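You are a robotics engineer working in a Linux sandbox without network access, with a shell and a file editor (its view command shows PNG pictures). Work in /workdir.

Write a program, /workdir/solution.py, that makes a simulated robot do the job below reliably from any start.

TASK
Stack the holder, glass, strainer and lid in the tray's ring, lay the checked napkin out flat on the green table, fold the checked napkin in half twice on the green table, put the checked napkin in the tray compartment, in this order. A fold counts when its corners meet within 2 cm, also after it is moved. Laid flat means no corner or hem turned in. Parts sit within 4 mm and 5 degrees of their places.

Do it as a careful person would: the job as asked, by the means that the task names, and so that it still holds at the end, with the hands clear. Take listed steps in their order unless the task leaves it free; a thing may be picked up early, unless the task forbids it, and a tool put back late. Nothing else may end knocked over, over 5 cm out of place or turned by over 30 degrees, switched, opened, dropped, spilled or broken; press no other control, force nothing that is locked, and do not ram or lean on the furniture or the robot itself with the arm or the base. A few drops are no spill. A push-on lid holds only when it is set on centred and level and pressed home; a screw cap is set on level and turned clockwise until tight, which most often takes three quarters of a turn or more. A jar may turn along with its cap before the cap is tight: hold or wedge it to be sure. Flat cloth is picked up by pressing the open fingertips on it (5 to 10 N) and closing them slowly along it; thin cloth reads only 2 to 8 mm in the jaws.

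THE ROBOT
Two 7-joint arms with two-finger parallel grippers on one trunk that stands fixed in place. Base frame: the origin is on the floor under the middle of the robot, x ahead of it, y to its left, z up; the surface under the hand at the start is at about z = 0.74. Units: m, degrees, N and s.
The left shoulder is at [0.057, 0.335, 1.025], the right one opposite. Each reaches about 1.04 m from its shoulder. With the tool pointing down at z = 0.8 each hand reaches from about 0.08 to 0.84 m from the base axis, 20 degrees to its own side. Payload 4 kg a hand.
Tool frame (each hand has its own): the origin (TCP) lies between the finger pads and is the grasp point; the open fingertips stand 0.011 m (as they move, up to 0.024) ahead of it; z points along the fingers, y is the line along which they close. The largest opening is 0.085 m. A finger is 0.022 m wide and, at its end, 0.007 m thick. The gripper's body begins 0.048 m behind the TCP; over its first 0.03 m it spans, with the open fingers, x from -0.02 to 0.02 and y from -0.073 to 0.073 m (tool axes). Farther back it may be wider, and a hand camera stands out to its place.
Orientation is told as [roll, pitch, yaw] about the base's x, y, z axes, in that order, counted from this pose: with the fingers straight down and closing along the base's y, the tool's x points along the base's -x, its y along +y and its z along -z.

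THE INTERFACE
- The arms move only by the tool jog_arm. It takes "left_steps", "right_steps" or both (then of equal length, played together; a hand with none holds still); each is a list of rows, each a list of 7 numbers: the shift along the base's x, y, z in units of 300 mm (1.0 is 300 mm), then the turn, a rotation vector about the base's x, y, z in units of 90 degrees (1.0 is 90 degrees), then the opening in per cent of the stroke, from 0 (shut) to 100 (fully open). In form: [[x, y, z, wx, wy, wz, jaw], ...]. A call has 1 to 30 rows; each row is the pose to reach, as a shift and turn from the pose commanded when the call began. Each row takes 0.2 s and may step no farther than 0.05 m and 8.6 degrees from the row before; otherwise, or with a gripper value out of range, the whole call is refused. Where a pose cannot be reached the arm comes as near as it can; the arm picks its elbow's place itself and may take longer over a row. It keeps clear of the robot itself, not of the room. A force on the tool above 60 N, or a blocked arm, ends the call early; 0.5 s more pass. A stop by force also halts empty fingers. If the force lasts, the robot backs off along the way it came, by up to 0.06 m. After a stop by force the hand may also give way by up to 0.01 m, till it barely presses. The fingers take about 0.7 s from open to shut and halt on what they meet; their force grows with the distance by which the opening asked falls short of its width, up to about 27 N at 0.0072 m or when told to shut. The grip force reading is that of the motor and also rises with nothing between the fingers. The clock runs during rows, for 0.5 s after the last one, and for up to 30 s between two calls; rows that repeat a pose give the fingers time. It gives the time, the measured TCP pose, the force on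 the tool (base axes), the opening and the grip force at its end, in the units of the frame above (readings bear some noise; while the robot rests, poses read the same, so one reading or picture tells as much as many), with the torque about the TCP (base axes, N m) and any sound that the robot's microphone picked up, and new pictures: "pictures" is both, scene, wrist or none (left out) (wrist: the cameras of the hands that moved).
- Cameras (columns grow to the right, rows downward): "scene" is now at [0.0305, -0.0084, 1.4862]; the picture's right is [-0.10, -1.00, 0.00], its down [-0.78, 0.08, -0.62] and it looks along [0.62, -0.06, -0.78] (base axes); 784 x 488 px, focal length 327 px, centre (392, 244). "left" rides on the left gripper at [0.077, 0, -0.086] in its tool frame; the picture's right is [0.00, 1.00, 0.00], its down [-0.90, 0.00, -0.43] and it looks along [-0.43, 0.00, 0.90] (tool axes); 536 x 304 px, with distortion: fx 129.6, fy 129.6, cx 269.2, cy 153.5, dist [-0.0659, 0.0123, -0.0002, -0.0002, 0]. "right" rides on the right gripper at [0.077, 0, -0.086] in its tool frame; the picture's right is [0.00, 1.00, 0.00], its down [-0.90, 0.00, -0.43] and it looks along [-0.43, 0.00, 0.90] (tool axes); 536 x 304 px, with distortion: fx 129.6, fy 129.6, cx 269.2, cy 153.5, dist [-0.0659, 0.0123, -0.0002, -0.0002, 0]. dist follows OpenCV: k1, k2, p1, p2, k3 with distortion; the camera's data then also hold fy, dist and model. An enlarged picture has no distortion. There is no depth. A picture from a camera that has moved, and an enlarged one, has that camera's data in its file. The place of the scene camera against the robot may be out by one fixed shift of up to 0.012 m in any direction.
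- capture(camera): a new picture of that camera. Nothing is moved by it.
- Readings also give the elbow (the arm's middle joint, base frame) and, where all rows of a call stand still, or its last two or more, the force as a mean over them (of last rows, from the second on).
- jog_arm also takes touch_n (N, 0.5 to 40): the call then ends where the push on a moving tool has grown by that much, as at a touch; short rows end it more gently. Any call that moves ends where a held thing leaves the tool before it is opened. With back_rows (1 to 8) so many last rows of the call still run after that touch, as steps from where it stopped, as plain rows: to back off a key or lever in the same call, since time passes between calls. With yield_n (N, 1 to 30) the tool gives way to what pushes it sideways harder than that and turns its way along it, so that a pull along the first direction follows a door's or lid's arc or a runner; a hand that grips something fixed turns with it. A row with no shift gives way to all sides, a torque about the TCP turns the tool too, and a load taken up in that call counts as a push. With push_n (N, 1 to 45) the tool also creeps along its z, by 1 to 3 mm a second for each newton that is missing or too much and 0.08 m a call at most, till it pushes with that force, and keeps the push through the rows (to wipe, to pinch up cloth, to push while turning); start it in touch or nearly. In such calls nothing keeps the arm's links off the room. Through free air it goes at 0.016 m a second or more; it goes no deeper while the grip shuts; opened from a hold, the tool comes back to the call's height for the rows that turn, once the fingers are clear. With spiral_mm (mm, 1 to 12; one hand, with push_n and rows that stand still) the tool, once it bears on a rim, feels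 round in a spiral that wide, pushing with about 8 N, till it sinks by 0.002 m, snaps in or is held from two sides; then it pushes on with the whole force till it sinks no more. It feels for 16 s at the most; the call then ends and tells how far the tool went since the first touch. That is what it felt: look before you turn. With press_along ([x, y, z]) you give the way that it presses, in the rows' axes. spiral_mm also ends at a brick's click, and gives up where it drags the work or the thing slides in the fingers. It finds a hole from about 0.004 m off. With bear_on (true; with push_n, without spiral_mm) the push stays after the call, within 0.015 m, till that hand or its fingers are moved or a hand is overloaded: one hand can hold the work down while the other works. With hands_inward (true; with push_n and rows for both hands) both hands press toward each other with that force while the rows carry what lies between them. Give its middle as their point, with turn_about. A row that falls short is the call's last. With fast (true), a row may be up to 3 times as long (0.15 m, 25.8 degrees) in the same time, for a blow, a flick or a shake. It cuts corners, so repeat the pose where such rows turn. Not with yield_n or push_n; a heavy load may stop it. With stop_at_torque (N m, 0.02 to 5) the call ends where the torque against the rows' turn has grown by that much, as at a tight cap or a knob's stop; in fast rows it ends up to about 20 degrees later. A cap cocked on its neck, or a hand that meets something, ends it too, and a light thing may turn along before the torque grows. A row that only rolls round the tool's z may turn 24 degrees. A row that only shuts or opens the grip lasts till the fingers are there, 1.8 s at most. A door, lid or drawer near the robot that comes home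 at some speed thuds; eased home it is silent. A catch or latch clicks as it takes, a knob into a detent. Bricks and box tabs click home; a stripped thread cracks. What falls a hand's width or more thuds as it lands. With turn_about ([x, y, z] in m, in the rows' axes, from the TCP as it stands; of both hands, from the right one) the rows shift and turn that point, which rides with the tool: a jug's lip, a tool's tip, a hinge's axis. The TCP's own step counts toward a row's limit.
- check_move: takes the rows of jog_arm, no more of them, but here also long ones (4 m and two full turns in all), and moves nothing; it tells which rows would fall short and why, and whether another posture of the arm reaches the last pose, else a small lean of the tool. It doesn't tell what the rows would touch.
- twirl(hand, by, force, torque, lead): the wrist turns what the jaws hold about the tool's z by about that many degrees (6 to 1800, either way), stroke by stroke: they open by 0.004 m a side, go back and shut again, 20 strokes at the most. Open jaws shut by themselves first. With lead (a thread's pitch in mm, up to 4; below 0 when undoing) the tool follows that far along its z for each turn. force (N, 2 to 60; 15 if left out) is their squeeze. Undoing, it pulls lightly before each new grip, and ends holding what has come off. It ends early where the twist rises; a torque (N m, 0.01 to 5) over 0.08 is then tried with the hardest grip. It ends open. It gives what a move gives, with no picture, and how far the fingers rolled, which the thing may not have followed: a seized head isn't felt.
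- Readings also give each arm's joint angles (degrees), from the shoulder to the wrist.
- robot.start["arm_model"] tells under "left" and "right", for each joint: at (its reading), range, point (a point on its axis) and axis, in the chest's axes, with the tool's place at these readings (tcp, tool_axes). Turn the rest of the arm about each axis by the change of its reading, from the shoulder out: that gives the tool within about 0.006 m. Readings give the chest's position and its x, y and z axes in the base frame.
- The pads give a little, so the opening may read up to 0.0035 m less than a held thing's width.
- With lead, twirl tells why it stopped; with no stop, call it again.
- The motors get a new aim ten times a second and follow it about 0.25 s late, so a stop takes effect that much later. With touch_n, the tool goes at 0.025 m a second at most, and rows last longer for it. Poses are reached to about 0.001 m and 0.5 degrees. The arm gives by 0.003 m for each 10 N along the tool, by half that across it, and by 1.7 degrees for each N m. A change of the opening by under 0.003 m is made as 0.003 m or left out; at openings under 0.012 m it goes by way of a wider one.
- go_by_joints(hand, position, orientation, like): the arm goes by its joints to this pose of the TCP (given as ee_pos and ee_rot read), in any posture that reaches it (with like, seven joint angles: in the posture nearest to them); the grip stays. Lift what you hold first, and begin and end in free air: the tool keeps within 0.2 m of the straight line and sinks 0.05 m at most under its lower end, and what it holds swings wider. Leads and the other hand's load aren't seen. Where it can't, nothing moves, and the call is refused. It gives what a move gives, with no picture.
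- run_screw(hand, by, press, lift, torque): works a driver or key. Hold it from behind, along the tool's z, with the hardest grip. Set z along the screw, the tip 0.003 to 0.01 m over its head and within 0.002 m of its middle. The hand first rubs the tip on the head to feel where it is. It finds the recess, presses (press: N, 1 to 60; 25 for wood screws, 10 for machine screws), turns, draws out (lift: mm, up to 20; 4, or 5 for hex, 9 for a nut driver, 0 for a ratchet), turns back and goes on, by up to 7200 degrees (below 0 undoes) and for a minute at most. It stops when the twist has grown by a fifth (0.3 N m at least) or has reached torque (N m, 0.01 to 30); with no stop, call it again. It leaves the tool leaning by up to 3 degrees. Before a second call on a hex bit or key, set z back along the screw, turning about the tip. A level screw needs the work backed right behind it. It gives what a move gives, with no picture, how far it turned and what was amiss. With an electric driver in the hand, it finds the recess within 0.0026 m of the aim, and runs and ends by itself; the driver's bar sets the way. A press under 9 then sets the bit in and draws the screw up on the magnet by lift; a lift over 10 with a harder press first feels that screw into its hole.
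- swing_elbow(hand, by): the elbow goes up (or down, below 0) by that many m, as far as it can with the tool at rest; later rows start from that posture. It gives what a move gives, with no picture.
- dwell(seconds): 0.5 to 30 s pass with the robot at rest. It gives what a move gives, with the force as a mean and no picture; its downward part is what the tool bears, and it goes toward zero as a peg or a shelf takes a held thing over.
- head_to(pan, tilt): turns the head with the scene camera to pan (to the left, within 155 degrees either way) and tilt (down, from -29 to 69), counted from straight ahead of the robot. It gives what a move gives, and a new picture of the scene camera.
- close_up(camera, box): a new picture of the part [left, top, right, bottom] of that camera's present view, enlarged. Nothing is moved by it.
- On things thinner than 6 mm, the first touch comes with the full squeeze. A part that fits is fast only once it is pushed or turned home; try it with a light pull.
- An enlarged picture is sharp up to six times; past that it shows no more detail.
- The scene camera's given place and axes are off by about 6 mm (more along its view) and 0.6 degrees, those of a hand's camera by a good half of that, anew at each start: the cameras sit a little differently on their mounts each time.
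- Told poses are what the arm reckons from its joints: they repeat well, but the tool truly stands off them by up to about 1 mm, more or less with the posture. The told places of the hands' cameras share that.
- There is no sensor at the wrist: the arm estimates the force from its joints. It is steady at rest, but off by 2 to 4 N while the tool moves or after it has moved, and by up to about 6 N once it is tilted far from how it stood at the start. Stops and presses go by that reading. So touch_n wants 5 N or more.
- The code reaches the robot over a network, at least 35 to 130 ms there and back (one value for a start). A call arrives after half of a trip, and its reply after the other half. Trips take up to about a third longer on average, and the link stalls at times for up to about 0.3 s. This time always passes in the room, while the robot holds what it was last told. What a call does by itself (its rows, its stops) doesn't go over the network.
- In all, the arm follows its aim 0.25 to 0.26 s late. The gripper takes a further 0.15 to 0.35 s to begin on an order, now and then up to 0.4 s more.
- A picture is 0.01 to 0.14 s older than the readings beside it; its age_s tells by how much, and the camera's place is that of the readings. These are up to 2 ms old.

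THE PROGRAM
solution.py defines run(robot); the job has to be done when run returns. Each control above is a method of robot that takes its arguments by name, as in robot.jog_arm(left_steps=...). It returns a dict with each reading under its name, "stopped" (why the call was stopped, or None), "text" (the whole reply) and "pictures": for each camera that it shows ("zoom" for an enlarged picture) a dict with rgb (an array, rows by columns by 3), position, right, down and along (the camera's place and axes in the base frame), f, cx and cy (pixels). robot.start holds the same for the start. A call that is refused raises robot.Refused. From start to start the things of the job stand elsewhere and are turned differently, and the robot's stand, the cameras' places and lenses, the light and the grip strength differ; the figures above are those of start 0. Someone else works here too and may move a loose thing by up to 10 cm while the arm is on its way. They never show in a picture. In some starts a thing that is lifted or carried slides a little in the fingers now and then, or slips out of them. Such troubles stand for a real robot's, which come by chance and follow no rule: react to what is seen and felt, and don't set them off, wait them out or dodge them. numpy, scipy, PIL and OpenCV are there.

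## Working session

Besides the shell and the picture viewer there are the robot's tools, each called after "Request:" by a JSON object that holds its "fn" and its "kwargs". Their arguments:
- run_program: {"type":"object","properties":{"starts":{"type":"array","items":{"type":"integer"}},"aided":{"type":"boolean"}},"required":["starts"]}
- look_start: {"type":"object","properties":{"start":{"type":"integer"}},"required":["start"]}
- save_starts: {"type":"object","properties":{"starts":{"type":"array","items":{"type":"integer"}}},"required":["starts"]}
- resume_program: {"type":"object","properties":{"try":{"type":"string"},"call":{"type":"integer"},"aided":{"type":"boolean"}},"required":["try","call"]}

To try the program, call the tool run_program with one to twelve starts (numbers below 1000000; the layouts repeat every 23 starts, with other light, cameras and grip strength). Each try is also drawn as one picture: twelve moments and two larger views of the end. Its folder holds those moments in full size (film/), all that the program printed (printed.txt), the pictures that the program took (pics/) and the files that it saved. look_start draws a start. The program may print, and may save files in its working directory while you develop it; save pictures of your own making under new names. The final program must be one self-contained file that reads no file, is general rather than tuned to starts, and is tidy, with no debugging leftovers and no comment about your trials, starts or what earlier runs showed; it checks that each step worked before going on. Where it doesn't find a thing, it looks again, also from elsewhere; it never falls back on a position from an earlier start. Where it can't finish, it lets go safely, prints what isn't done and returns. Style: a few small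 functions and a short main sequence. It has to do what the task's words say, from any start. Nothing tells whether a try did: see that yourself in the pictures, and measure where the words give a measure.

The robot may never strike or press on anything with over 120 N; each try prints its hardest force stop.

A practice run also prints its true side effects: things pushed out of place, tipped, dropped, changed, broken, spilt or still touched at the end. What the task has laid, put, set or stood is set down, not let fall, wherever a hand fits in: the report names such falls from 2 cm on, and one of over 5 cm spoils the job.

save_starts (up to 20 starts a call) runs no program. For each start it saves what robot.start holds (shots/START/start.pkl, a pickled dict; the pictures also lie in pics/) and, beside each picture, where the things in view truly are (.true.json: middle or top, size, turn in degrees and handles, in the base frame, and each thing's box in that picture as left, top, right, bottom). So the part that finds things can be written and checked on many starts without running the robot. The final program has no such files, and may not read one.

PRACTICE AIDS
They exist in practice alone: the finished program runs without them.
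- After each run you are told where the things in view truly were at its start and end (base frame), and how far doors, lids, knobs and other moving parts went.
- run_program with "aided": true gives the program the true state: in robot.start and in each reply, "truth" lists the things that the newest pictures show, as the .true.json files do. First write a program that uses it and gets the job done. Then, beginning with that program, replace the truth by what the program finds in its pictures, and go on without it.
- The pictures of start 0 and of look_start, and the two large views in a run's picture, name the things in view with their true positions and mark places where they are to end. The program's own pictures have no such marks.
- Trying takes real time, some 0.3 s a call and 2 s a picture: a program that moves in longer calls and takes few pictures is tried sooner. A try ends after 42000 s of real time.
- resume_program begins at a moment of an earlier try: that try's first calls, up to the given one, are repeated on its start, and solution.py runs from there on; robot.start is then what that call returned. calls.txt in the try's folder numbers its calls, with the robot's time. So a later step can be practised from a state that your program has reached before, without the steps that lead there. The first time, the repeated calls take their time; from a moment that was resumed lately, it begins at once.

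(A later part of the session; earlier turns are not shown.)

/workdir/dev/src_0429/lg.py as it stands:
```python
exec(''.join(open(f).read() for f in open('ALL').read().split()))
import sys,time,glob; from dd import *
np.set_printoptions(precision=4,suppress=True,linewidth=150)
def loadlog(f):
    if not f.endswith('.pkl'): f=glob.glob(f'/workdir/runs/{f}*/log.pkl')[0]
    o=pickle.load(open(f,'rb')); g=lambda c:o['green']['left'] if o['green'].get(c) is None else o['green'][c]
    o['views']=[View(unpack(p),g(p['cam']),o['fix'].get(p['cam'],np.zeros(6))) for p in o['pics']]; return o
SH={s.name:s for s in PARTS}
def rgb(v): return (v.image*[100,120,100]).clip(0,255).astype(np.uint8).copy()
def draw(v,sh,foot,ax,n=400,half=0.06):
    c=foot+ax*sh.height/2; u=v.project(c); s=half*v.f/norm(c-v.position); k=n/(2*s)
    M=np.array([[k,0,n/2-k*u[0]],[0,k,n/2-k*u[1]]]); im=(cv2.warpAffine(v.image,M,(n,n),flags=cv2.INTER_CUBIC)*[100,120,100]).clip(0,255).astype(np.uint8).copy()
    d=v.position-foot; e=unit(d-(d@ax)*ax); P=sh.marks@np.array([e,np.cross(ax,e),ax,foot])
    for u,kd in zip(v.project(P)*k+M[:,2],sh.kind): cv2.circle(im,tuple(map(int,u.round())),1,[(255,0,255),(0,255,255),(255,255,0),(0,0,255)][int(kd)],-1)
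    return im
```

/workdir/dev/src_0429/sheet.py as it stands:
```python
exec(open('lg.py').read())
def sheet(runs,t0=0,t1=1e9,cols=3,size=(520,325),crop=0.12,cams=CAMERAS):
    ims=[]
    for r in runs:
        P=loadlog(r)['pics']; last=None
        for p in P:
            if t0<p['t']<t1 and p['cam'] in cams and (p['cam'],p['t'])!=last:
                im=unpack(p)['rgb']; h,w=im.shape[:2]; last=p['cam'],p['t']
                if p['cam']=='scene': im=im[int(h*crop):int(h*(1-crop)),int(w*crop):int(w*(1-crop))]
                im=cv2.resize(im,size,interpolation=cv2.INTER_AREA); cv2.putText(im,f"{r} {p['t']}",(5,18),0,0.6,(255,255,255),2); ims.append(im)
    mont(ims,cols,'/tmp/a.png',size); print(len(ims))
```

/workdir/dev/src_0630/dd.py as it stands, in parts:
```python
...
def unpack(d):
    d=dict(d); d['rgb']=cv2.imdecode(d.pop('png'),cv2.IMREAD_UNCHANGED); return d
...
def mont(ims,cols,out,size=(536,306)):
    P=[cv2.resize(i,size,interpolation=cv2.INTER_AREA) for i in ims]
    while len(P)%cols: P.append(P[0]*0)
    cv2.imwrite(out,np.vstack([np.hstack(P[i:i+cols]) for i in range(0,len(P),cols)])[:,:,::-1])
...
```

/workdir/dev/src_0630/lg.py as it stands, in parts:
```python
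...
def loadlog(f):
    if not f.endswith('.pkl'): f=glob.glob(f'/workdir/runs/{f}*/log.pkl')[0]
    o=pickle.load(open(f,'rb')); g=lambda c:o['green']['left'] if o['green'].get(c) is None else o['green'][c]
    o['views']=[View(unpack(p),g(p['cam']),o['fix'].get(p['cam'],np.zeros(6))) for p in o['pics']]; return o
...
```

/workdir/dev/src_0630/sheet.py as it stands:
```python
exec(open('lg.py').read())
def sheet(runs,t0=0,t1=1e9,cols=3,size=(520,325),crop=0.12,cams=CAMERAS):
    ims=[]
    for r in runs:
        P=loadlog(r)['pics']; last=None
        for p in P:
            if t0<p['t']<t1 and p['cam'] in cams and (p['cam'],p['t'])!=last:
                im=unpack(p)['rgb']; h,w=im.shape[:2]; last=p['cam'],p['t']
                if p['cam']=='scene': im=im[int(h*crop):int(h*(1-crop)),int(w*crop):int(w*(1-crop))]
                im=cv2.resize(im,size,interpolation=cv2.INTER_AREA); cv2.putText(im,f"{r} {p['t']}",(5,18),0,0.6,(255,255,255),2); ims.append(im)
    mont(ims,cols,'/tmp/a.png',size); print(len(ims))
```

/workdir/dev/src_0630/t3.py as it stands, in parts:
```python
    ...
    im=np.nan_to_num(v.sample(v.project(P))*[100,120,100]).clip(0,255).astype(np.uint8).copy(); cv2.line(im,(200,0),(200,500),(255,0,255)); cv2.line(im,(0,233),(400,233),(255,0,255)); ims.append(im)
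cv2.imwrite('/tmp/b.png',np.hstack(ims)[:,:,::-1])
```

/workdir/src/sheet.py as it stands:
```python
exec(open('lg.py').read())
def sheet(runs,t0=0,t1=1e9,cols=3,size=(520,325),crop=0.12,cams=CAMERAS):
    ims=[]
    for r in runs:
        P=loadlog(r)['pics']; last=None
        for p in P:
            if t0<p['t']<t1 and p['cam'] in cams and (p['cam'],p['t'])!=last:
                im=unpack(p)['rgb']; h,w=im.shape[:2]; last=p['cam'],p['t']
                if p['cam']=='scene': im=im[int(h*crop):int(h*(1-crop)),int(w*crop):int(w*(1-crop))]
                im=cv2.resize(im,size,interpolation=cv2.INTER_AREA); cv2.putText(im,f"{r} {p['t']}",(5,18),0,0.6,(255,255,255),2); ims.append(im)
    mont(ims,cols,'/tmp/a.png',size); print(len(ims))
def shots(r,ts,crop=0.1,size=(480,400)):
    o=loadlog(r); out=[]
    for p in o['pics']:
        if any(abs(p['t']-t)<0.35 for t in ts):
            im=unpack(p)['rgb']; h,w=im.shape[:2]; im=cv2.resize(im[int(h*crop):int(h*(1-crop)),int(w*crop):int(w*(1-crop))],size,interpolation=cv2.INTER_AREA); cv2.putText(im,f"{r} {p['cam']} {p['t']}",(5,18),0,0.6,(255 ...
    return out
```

Request:
{"fn": "run_program", "kwargs": {"starts": [373,292,255,422,374,358,314,432,431,233,424,387], "aided": true}}

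```text
start 373: the program ran to its end; ended at 344 s after 234 calls; force stops 0; side effects: none; picture: runs/128_start373/film.png
truly, at the start (base frame, m): glass holder middle [0.727, 0.334, 0.781], turned -103.0 degrees; tea glass middle [0.639, 0.361, 0.795], turned -103.0 degrees; tea strainer middle [0.558, 0.38, 0.783], turned -103.0 degrees; strainer lid middle [0.485, 0.397, 0.766], turned -103.0 degrees; checked napkin middle [0.629, -0.196, 0.751], its own corners [[0.565, -0.05, 0.741], [0.432, -0.204, 0.741], [0.705, -0.308, 0.741], [0.827, -0.18, 0.741]], 57% lying open; green table top [0.715, 0.06, 0.74], turned -90.0 degrees; tray compartment top [0.528, 0.145, 0.746], turned -90.0 degrees; narrow board middle [0.611, 0.367, 0.746], turned -103.0 degrees; tea tray middle [0.58, 0.145, 0.75], turned -90.0 degrees
truly, at the end (base frame, m): glass holder middle [0.727, 0.334, 0.781], turned -103.0 degrees; tea glass middle [0.639, 0.361, 0.795], turned -103.0 degrees; tea strainer middle [0.558, 0.38, 0.783], turned -103.0 degrees; strainer lid middle [0.485, 0.397, 0.766], turned -103.0 degrees; checked napkin middle [0.657, -0.24, 0.743], its own corners [[0.733, -0.32, 0.741], [0.73, -0.318, 0.742], [0.735, -0.308, 0.744], [0.737, -0.312, 0.741]], 26% lying open; green table top [0.715, 0.06, 0.74], turned -90.0 degrees; tray compartment top [0.528, 0.145, 0.746], turned -90.0 degrees; tea tray middle [0.58, 0.145, 0.75], turned -90.0 degrees; narrow board middle [0.611, 0.367, 0.746], turned -103.0 degrees
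## shift [[2, -4], [2, 0]]
## grips [(6, -5, [36, 4, 17]), (6, -8, [20, 45, 17]), (3, -6, [31, 11, 20]), (14, -1, [28, 15, 25]), (6, -5, [36, 4, 39])]
## fold2 top 32 along [4, 2, -3] lat [8, 12, 2] max 13

start 292: the program ran to its end; ended at 335 s after 233 calls; force stops 0; side effects: none; picture: runs/128_start292/film.png
truly, at the start (base frame, m): glass holder middle [0.771, 0.412, 0.78], turned 177.0 degrees; tea glass middle [0.633, 0.53, 0.769], turned -175.0 degrees; tea strainer middle [0.545, 0.398, 0.783], turned -89.0 degrees; strainer lid middle [0.461, 0.374, 0.766], turned 121.0 degrees; checked napkin middle [0.626, -0.146, 0.752], its own corners [[0.54, -0.042, 0.741], [0.433, -0.187, 0.741], [0.721, -0.245, 0.741], [0.818, -0.098, 0.741]], 56% lying open; green table top [0.715, 0.11, 0.74], turned -90.0 degrees; tray compartment top [0.528, 0.195, 0.746], turned -90.0 degrees; narrow board middle [0.6, 0.399, 0.746], turned -89.0 degrees; tea tray middle [0.58, 0.195, 0.75], turned -90.0 degrees
truly, at the end (base frame, m): glass holder middle [0.771, 0.412, 0.78], turned 177.0 degrees; tea glass middle [0.633, 0.53, 0.769], turned -175.0 degrees; tea strainer middle [0.545, 0.398, 0.783], turned -89.0 degrees; strainer lid middle [0.461, 0.374, 0.766], turned 121.0 degrees; checked napkin middle [0.649, -0.24, 0.743], its own corners [[0.716, -0.319, 0.741], [0.72, -0.317, 0.747], [0.726, -0.312, 0.744], [0.727, -0.313, 0.741]], 26% lying open; green table top [0.715, 0.11, 0.74], turned -90.0 degrees; tray compartment top [0.528, 0.195, 0.746], turned -90.0 degrees; tea tray middle [0.58, 0.195, 0.75], turned -90.0 degrees; narrow board middle [0.6, 0.399, 0.746], turned -89.0 degrees
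## shift [[4, -6], [8, 0]]
## grips [(6, -5, [41, 4, 15]), (6, -8, [41, 3, 15]), (3, -6, [24, 27, 15]), (14, -1, [24, 27, 20]), (6, -5, [32, 10, 20])]
## fold2 top 28 along [11, 10, 4] lat [6, 7, 2] max 13

start 255: the program ran to its end; ended at 325 s after 220 calls; force stops 0; side effects: none; picture: runs/128_start255/film.png
truly, at the start (base frame, m): glass holder middle [0.749, 0.306, 0.781], turned 66.0 degrees; tea glass middle [0.658, 0.25, 0.795], turned -90.0 degrees; tea strainer middle [0.575, 0.25, 0.783], turned -90.0 degrees; strainer lid middle [0.496, 0.31, 0.763], turned -103.0 degrees; checked napkin middle [0.634, -0.294, 0.752], its own corners [[0.567, -0.177, 0.741], [0.437, -0.3, 0.741], [0.71, -0.409, 0.741], [0.832, -0.28, 0.741]], 56% lying open; green table top [0.765, -0.04, 0.74], turned -90.0 degrees; tray compartment top [0.578, 0.045, 0.746], turned -90.0 degrees; narrow board middle [0.63, 0.25, 0.746], turned -90.0 degrees; tea tray middle [0.63, 0.045, 0.75], turned -90.0 degrees
truly, at the end (base frame, m): glass holder middle [0.749, 0.306, 0.781], turned 66.0 degrees; tea glass middle [0.658, 0.25, 0.795], turned -90.0 degrees; tea strainer middle [0.575, 0.25, 0.783], turned -90.0 degrees; strainer lid middle [0.496, 0.31, 0.763], turned -103.0 degrees; checked napkin middle [0.611, -0.288, 0.742], its own corners [[0.466, -0.374, 0.741], [0.759, -0.363, 0.742], [0.759, -0.362, 0.741], [0.462, -0.368, 0.741]], 50% lying open; green table top [0.765, -0.04, 0.74], turned -90.0 degrees; tray compartment top [0.578, 0.045, 0.746], turned -90.0 degrees; tea tray middle [0.63, 0.045, 0.75], turned -90.0 degrees
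## shift [[2, -3], [4, 2]]
## grips [(6, -5, [24, 19, 19]), (6, -8, None), (3, -6, None), (14, -1, [32, 4, 19]), (6, -5, None)]

start 422: the program ran to its end; ended at 346 s after 232 calls; force stops 0; side effects: none; picture: runs/128_start422/film.png
truly, at the start (base frame, m): glass holder middle [0.71, 0.41, 0.781], turned -175.0 degrees; tea glass middle [0.607, 0.386, 0.795], turned -93.0 degrees; tea strainer middle [0.524, 0.389, 0.783], turned -93.0 degrees; strainer lid middle [0.405, 0.379, 0.764], turned -83.0 degrees; checked napkin middle [0.64, -0.091, 0.752], its own corners [[0.557, 0.015, 0.741], [0.445, -0.126, 0.741], [0.732, -0.193, 0.741], [0.834, -0.049, 0.741]], 56% lying open; green table top [0.715, 0.11, 0.74], turned -90.0 degrees; tray compartment top [0.528, 0.195, 0.746], turned -90.0 degrees; narrow board middle [0.579, 0.387, 0.746], turned -93.0 degrees; tea tray middle [0.58, 0.195, 0.75], turned -90.0 degrees
truly, at the end (base frame, m): glass holder middle [0.71, 0.41, 0.781], turned -175.0 degrees; tea glass middle [0.607, 0.386, 0.795], turned -93.0 degrees; tea strainer middle [0.524, 0.389, 0.783], turned -93.0 degrees; strainer lid middle [0.405, 0.379, 0.764], turned -83.0 degrees; checked napkin middle [0.651, -0.242, 0.743], its own corners [[0.718, -0.319, 0.741], [0.724, -0.322, 0.744], [0.726, -0.313, 0.743], [0.729, -0.317, 0.741]], 26% lying open; green table top [0.715, 0.11, 0.74], turned -90.0 degrees; tray compartment top [0.528, 0.195, 0.746], turned -90.0 degrees; tea tray middle [0.58, 0.195, 0.75], turned -90.0 degrees; narrow board middle [0.579, 0.387, 0.746], turned -93.0 degrees
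## shift [[-3, -10], [1, -1]]
## grips [(6, -5, [35, 4, 15]), (6, -8, [33, 7, 15]), (3, -6, [35, 4, 15]), (14, -1, [24, 27, 20]), (6, -5, [40, 4, 20])]
## fold2 top 31 along [11, 8, 6] lat [2, 6, -3] max 11

start 374: the program ran to its end; ended at 311 s after 233 calls; force stops 0; side effects: none; picture: runs/128_start374/film.png
truly, at the start (base frame, m): glass holder middle [0.777, 0.372, 0.776], turned 22.0 degrees; tea glass middle [0.672, 0.272, 0.795], turned -98.0 degrees; tea strainer middle [0.592, 0.304, 0.783], turned -90.0 degrees; strainer lid middle [0.491, 0.316, 0.766], turned 114.0 degrees; checked napkin middle [0.642, -0.208, 0.751], its own corners [[0.565, -0.07, 0.741], [0.446, -0.236, 0.741], [0.729, -0.315, 0.741], [0.837, -0.173, 0.741]], 57% lying open; green table top [0.765, 0.01, 0.74], turned -90.0 degrees; tray compartment top [0.578, 0.095, 0.746], turned -90.0 degrees; tea tray middle [0.63, 0.095, 0.75], turned -90.0 degrees; narrow board middle [0.647, 0.304, 0.746], turned -90.0 degrees
truly, at the end (base frame, m): glass holder middle [0.777, 0.372, 0.776], turned 22.0 degrees; tea glass middle [0.672, 0.272, 0.795], turned -98.0 degrees; tea strainer middle [0.592, 0.304, 0.783], turned -90.0 degrees; strainer lid middle [0.491, 0.316, 0.766], turned 114.0 degrees; checked napkin middle [0.654, -0.239, 0.743], its own corners [[0.729, -0.315, 0.741], [0.729, -0.316, 0.746], [0.731, -0.306, 0.744], [0.733, -0.314, 0.741]], 27% lying open; green table top [0.765, 0.01, 0.74], turned -90.0 degrees; tray compartment top [0.578, 0.095, 0.746], turned -90.0 degrees; tea tray middle [0.63, 0.095, 0.75], turned -90.0 degrees; narrow board middle [0.647, 0.304, 0.746], turned -90.0 degrees
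## shift [[1, -4], [1, 0]]
## grips [(6, -5, [25, 32, 17]), (6, -8, [25, 32, 17]), (3, -6, [25, 32, 17]), (14, -1, [25, 32, 17]), (6, -5, [25, 32, 25])]
## fold2 top 30 along [4, 2, 0] lat [1, 9, -1] max 10

start 358: the program ran to its end; ended at 121 s after 78 calls; force stops 0; side effects: none; picture: runs/128_start358/film.png
truly, at the start (base frame, m): glass holder middle [0.77, 0.455, 0.781], turned 69.0 degrees; tea glass middle [0.665, 0.453, 0.795], turned -23.0 degrees; tea strainer middle [0.564, 0.425, 0.783], turned 158.0 degrees; strainer lid middle [0.464, 0.401, 0.766], turned 140.0 degrees; checked napkin middle [0.675, -0.157, 0.751], its own corners [[0.626, -0.03, 0.74], [0.479, -0.138, 0.741], [0.734, -0.281, 0.741], [0.873, -0.17, 0.741]], 57% lying open; green table top [0.765, 0.11, 0.74], turned -90.0 degrees; tray compartment top [0.578, 0.195, 0.746], turned -90.0 degrees; narrow board middle [0.628, 0.409, 0.746], turned -86.0 degrees; tea tray middle [0.63, 0.195, 0.75], turned -90.0 degrees
truly, at the end (base frame, m): glass holder middle [0.77, 0.455, 0.781], turned 69.0 degrees; tea glass middle [0.665, 0.453, 0.795], turned -23.0 degrees; tea strainer middle [0.564, 0.425, 0.783], turned 158.0 degrees; strainer lid middle [0.464, 0.401, 0.766], turned 140.0 degrees; checked napkin middle [0.596, -0.258, 0.742], its own corners [[0.437, -0.316, 0.741], [0.731, -0.353, 0.745], [0.733, -0.353, 0.742], [0.439, -0.32, 0.741]], 51% lying open; green table top [0.765, 0.11, 0.74], turned -90.0 degrees; tray compartment top [0.578, 0.195, 0.746], turned -90.0 degrees; tea tray middle [0.63, 0.195, 0.75], turned -90.0 degrees
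## shift [[1, -3], [5, 2]]
## grips [(6, -5, None)]

start 314: the program ran to its end; ended at 156 s after 105 calls; force stops 0; side effects: none; picture: runs/128_start314/film.png
truly, at the start (base frame, m): glass holder middle [0.69, 0.277, 0.781], turned -94.0 degrees; tea glass middle [0.608, 0.27, 0.795], turned 1.0 degrees; tea strainer middle [0.516, 0.293, 0.783], turned -94.0 degrees; strainer lid middle [0.441, 0.298, 0.766], turned -94.0 degrees; checked napkin middle [0.603, -0.328, 0.752], its own corners [[0.53, -0.214, 0.74], [0.406, -0.346, 0.741], [0.685, -0.437, 0.741], [0.799, -0.302, 0.741]], 57% lying open; green table top [0.715, -0.04, 0.74], turned -90.0 degrees; tray compartment top [0.528, 0.045, 0.746], turned -90.0 degrees; narrow board middle [0.571, 0.29, 0.746], turned -94.0 degrees; tea tray middle [0.58, 0.045, 0.75], turned -90.0 degrees
truly, at the end (base frame, m): glass holder middle [0.69, 0.277, 0.781], turned -94.0 degrees; tea glass middle [0.608, 0.27, 0.795], turned 1.0 degrees; tea strainer middle [0.516, 0.293, 0.783], turned -94.0 degrees; strainer lid middle [0.441, 0.298, 0.766], turned -94.0 degrees; checked napkin middle [0.517, 0.055, 0.749], its own corners [[0.442, -0.02, 0.747], [0.446, -0.024, 0.751], [0.447, -0.019, 0.749], [0.44, -0.022, 0.748]], 27% lying open; green table top [0.715, -0.04, 0.74], turned -90.0 degrees; tray compartment top [0.527, 0.045, 0.746], turned -90.0 degrees; narrow board middle [0.571, 0.29, 0.746], turned -94.0 degrees
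## shift [[1, -3], [1, 2]]
## grips [(6, -5, [23, 43, 16])]
## fold2 top 15 along [2, -1, 3] lat [-2, 3, -1] max 6
## final along [2, -1, 4] lat [-2, 5, 4] max 8

start 432: the program ran to its end; ended at 171 s after 107 calls; force stops 0; side effects: none; picture: runs/128_start432/film.png
truly, at the start (base frame, m): glass holder middle [0.75, 0.275, 0.779], turned -130.0 degrees; tea glass middle [0.632, 0.266, 0.795], turned -11.0 degrees; tea strainer middle [0.518, 0.256, 0.783], turned -95.0 degrees; strainer lid middle [0.443, 0.262, 0.766], turned -95.0 degrees; checked napkin middle [0.634, -0.264, 0.751], its own corners [[0.577, -0.142, 0.741], [0.436, -0.257, 0.741], [0.7, -0.382, 0.741], [0.832, -0.264, 0.741]], 56% lying open; green table top [0.715, -0.04, 0.74], turned -90.0 degrees; tray compartment top [0.528, 0.045, 0.746], turned -90.0 degrees; narrow board middle [0.572, 0.251, 0.746], turned -95.0 degrees; tea tray middle [0.58, 0.045, 0.75], turned -90.0 degrees
truly, at the end (base frame, m): glass holder middle [0.75, 0.275, 0.779], turned -130.0 degrees; tea glass middle [0.632, 0.266, 0.795], turned -11.0 degrees; tea strainer middle [0.518, 0.256, 0.783], turned -95.0 degrees; strainer lid middle [0.443, 0.262, 0.766], turned -95.0 degrees; checked napkin middle [0.522, 0.055, 0.749], its own corners [[0.446, -0.019, 0.747], [0.452, -0.024, 0.75], [0.455, -0.021, 0.749], [0.441, -0.021, 0.747]], 27% lying open; green table top [0.715, -0.04, 0.74], turned -90.0 degrees; tray compartment top [0.528, 0.045, 0.746], turned -90.0 degrees; narrow board middle [0.572, 0.251, 0.746], turned -95.0 degrees
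## shift [[0, -9], [2, 1]]
## grips [(6, -5, [24, 42, 16])]
## fold2 top 19 along [2, 6, 9] lat [-6, 5, 0] max 12
## final along [2, 2, 5] lat [-5, 9, 6] max 14

start 431: the program ran to its end; ended at 190 s after 121 calls; force stops 0; side effects: none; picture: runs/128_start431/film.png
truly, at the start (base frame, m): glass holder middle [0.768, 0.252, 0.781], turned -90.0 degrees; tea glass middle [0.676, 0.257, 0.795], turned -90.0 degrees; tea strainer middle [0.596, 0.303, 0.783], turned -172.0 degrees; strainer lid middle [0.491, 0.291, 0.766], turned -62.0 degrees; checked napkin middle [0.685, -0.264, 0.752], its own corners [[0.564, -0.193, 0.741], [0.52, -0.372, 0.741], [0.809, -0.323, 0.741], [0.848, -0.151, 0.741]], 56% lying open; green table top [0.765, -0.04, 0.74], turned -90.0 degrees; tray compartment top [0.578, 0.045, 0.746], turned -90.0 degrees; tea tray middle [0.63, 0.045, 0.75], turned -90.0 degrees
truly, at the end (base frame, m): glass holder middle [0.768, 0.252, 0.781], turned -90.0 degrees; tea glass middle [0.676, 0.257, 0.795], turned -90.0 degrees; tea strainer middle [0.596, 0.303, 0.783], turned -172.0 degrees; strainer lid middle [0.491, 0.291, 0.766], turned -62.0 degrees; checked napkin middle [0.569, 0.046, 0.749], its own corners [[0.497, -0.035, 0.747], [0.477, 0.005, 0.748], [0.497, -0.034, 0.749], [0.496, -0.035, 0.748]], 28% lying open; green table top [0.765, -0.04, 0.74], turned -90.0 degrees; tray compartment top [0.578, 0.045, 0.746], turned -90.0 degrees; narrow board middle [0.648, 0.258, 0.746], turned -90.0 degrees
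## shift [[-5, -2], [0, 1]]
## grips [(6, -5, [15, 22, 20])]
## fold2 top 20 along [0, -3, 1] lat [-2, -4, -5] max 8
## final along [0, -1, -39] lat [-1, 0, -21] max 45

start 233: the program ran to its end; ended at 100 s after 76 calls; force stops 0; side effects: none; picture: runs/128_start233/film.png
truly, at the start (base frame, m): glass holder middle [0.725, 0.345, 0.781], turned -28.0 degrees; tea glass middle [0.616, 0.324, 0.795], turned -86.0 degrees; tea strainer middle [0.533, 0.319, 0.783], turned -86.0 degrees; strainer lid middle [0.447, 0.345, 0.766], turned 120.0 degrees; checked napkin middle [0.639, -0.208, 0.752], its own corners [[0.576, -0.089, 0.74], [0.441, -0.213, 0.741], [0.714, -0.323, 0.741], [0.837, -0.195, 0.741]], 56% lying open; green table top [0.715, 0.01, 0.74], turned -90.0 degrees; tray compartment top [0.528, 0.095, 0.746], turned -90.0 degrees; tea tray middle [0.58, 0.095, 0.75], turned -90.0 degrees; narrow board middle [0.588, 0.322, 0.746], turned -86.0 degrees
truly, at the end (base frame, m): glass holder middle [0.725, 0.345, 0.781], turned -28.0 degrees; tea glass middle [0.616, 0.324, 0.795], turned -86.0 degrees; tea strainer middle [0.533, 0.319, 0.783], turned -86.0 degrees; strainer lid middle [0.447, 0.345, 0.766], turned 120.0 degrees; checked napkin middle [0.542, -0.244, 0.743], its own corners [[0.386, -0.311, 0.741], [0.694, -0.313, 0.743], [0.691, -0.315, 0.741], [0.393, -0.319, 0.741]], 49% lying open; green table top [0.715, 0.01, 0.74], turned -90.0 degrees; tray compartment top [0.528, 0.095, 0.746], turned -90.0 degrees; tea tray middle [0.58, 0.095, 0.75], turned -90.0 degrees
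## shift [[-1, -8], [2, 1]]
## grips [(6, -5, None)]

start 424: the program ran to its end; ended at 160 s after 106 calls; force stops 0; side effects: none; picture: runs/128_start424/film.png
truly, at the start (base frame, m): glass holder middle [0.788, 0.284, 0.781], turned 33.0 degrees; tea glass middle [0.66, 0.287, 0.795], turned -92.0 degrees; tea strainer middle [0.577, 0.29, 0.783], turned -92.0 degrees; strainer lid middle [0.475, 0.351, 0.764], turned 128.0 degrees; checked napkin middle [0.713, -0.197, 0.752], its own corners [[0.604, -0.117, 0.74], [0.537, -0.286, 0.741], [0.83, -0.269, 0.741], [0.887, -0.101, 0.741]], 56% lying open; green table top [0.765, 0.01, 0.74], turned -90.0 degrees; tray compartment top [0.578, 0.095, 0.746], turned -90.0 degrees; narrow board middle [0.632, 0.288, 0.746], turned -92.0 degrees; tea tray middle [0.63, 0.095, 0.75], turned -90.0 degrees
truly, at the end (base frame, m): glass holder middle [0.788, 0.284, 0.781], turned 33.0 degrees; tea glass middle [0.66, 0.287, 0.795], turned -92.0 degrees; tea strainer middle [0.577, 0.29, 0.783], turned -92.0 degrees; strainer lid middle [0.475, 0.351, 0.764], turned 128.0 degrees; checked napkin middle [0.577, 0.105, 0.749], its own corners [[0.503, 0.029, 0.747], [0.51, 0.022, 0.75], [0.514, 0.026, 0.749], [0.5, 0.028, 0.748]], 27% lying open; green table top [0.765, 0.01, 0.74], turned -90.0 degrees; tray compartment top [0.578, 0.095, 0.746], turned -90.0 degrees; narrow board middle [0.632, 0.288, 0.746], turned -92.0 degrees
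## shift [[-6, 2], [1, 1]]
## grips [(6, -5, [20, 32, 17])]
## fold2 top 17 along [0, 6, 8] lat [-3, 10, 1] max 14
## final along [1, 3, 7] lat [-3, 11, 7] max 14

start 387: the program ran to its end; ended at 152 s after 104 calls; force stops 0; side effects: none; picture: runs/128_start387/film.png
truly, at the start (base frame, m): glass holder middle [0.664, 0.335, 0.781], turned 131.0 degrees; tea glass middle [0.563, 0.297, 0.795], turned -87.0 degrees; tea strainer middle [0.461, 0.325, 0.783], turned -157.0 degrees; strainer lid middle [0.36, 0.316, 0.764], turned 38.0 degrees; checked napkin middle [0.518, -0.161, 0.752], its own corners [[0.428, -0.058, 0.74], [0.327, -0.21, 0.741], [0.616, -0.256, 0.741], [0.708, -0.104, 0.741]], 56% lying open; green table top [0.665, 0.01, 0.74], turned -90.0 degrees; tray compartment top [0.478, 0.095, 0.746], turned -90.0 degrees; narrow board middle [0.535, 0.295, 0.746], turned -87.0 degrees; tea tray middle [0.53, 0.095, 0.75], turned -90.0 degrees
truly, at the end (base frame, m): glass holder middle [0.664, 0.335, 0.781], turned 131.0 degrees; tea glass middle [0.563, 0.297, 0.795], turned -87.0 degrees; tea strainer middle [0.461, 0.325, 0.783], turned -157.0 degrees; strainer lid middle [0.36, 0.316, 0.764], turned 38.0 degrees; checked napkin middle [0.474, 0.105, 0.749], its own corners [[0.397, 0.032, 0.747], [0.399, 0.027, 0.752], [0.405, 0.029, 0.749], [0.393, 0.031, 0.748]], 27% lying open; green table top [0.665, 0.01, 0.74], turned -90.0 degrees; tray compartment top [0.478, 0.095, 0.746], turned -90.0 degrees; narrow board middle [0.535, 0.295, 0.746], turned -87.0 degrees
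## shift [[-6, 0], [0, 1]]
## grips [(6, -5, [20, 42, 16])]
## fold2 top 16 along [0, 4, 5] lat [-4, 7, -1] max 12
## final along [1, 3, 5] lat [-4, 8, 2] max 12
```

```bash
cd /workdir/src; python3 - <<'E'
from sheet import *
ims=[]
for r in ('373','292','255','431','424','387','314','432','374'):
    for p in [p for p in loadlog('128_start'+r)['pics'] if 'tag' in p][:5 if r=='373' else 2 if r in('292','255') else 1]:
            im=unpack(p)['rgb']; h,w=im.shape[:2]; im=cv2.resize(im[:,int(w*.18):int(w*.82)],(390,345),interpolation=cv2.INTER_AREA); cv2.putText(im,r+' '+p['tag'],(3,16),0,0.6,(255,255,0),2); ims.append(im)
mont(ims,5,'/tmp/b.png',(390,345))
sheet(['128_start431'],t0=125,cols=4,size=(480,330),crop=0.15)
E
awk '/pinch True/{n++} n>=2' ../runs/128_start431/full.txt | grep -v "^      \|look true" | cut -c1-170 | tail -32
```

```text
9
109.2 pinch True [(0.0043, 4.3, 4.9), (0.002, 22.3, 4.6)] drift [0.7, 0.7]
109.2 pinched true [[0.452, -0.331, 0.742], [0.741, -0.331, 0.745], [0.738, -0.332, 0.741], [0.451, -0.336, 0.741]] sides [289.   5. 287.   5.] diag [286. 290.] top 0.757
112.8 hang true [[0.577, -0.347, 0.775], [0.603, -0.345, 0.772], [0.603, -0.342, 0.77], [0.579, -0.347, 0.773]] sides [26.  4. 25.  3.] diag [27. 24.] top 0.93 open 0.07
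>> hang: c3-c0 [2, 0, -2] c2-c1 [0, 3, -2] c1-c0 [26, 2, -3] c2-c0 [26, 5, -5] max 27
## grips [(6, -5, [15, 22, 20])]
## fold2 top 20 along [0, -3, 1] lat [-2, -4, -5] max 8
126.7   elbow right [ 0.29 -0.34  1.38] [ 0.28 -0.37  1.38]
   trace 140.0 [(30, 256, 0, 0, 236.0), (26, 237, 3, 10, 2.8)]
   trace 141.7 [(30, 256, 0, 0, 235.9), (18, 155, 0, 6, 1.6)]
   trace 143.2 [(30, 256, 0, 0, 236.0), (10, 80, 1, 8, 2.2)]
   trace 149.1 [(30, 256, 0, 0, 235.9), (0, 0, 5, 4, 2.3)]
   trace 150.7 [(30, 256, 0, -1, 235.9), (30, 260, 0, -1, 36.9)]
150.7 pinch False [(0.026, 0.1, -0.8)] drift [15.5]
150.7 pinched true [[0.748, -0.346, 0.741], [0.736, -0.355, 0.745], [0.747, -0.349, 0.743], [0.749, -0.347, 0.742]] sides [16. 13.  3.  2.] diag [ 4. 16.] top 0.758 open 
>> scooped: c3-c0 [1, -1, 1] c2-c1 [11, 6, -2] c1-c0 [-12, -9, 4] c2-c0 [-1, -3, 2] max 16
   trace 169.3 [(30, 256, 0, -1, 237.3), (26, 232, 2, 10, 2.5)]
   trace 170.8 [(30, 256, 0, -1, 237.2), (18, 160, 2, 5, 1.5)]
   trace 172.3 [(30, 256, 0, -1, 237.2), (10, 76, 3, 8, 1.8)]
   trace 174.2 [(30, 256, 0, -1, 237.2), (0, 20, 15, 3, 1.9)]
174.2 pinch True [(0.002, 15.3, 3.0)] drift [15.5]
174.2 pinched true [[0.754, -0.348, 0.741], [0.725, -0.362, 0.745], [0.753, -0.351, 0.743], [0.755, -0.349, 0.742]] sides [32. 30.  3.  2.] diag [ 4. 33.] top 0.768 open 
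>> scooped: c3-c0 [1, -1, 1] c2-c1 [28, 11, -2] c1-c0 [-29, -14, 4] c2-c0 [-1, -3, 2] max 33
189.5 == put_away done; real 1293
>> put_away: c3-c0 [-1, 0, 1] c2-c1 [20, -39, 1] c1-c0 [-20, 40, 1] c2-c0 [0, 1, 2] max 45
## final along [0, -1, -39] lat [-1, 0, -21] max 45
real 1293.4819350242615
```

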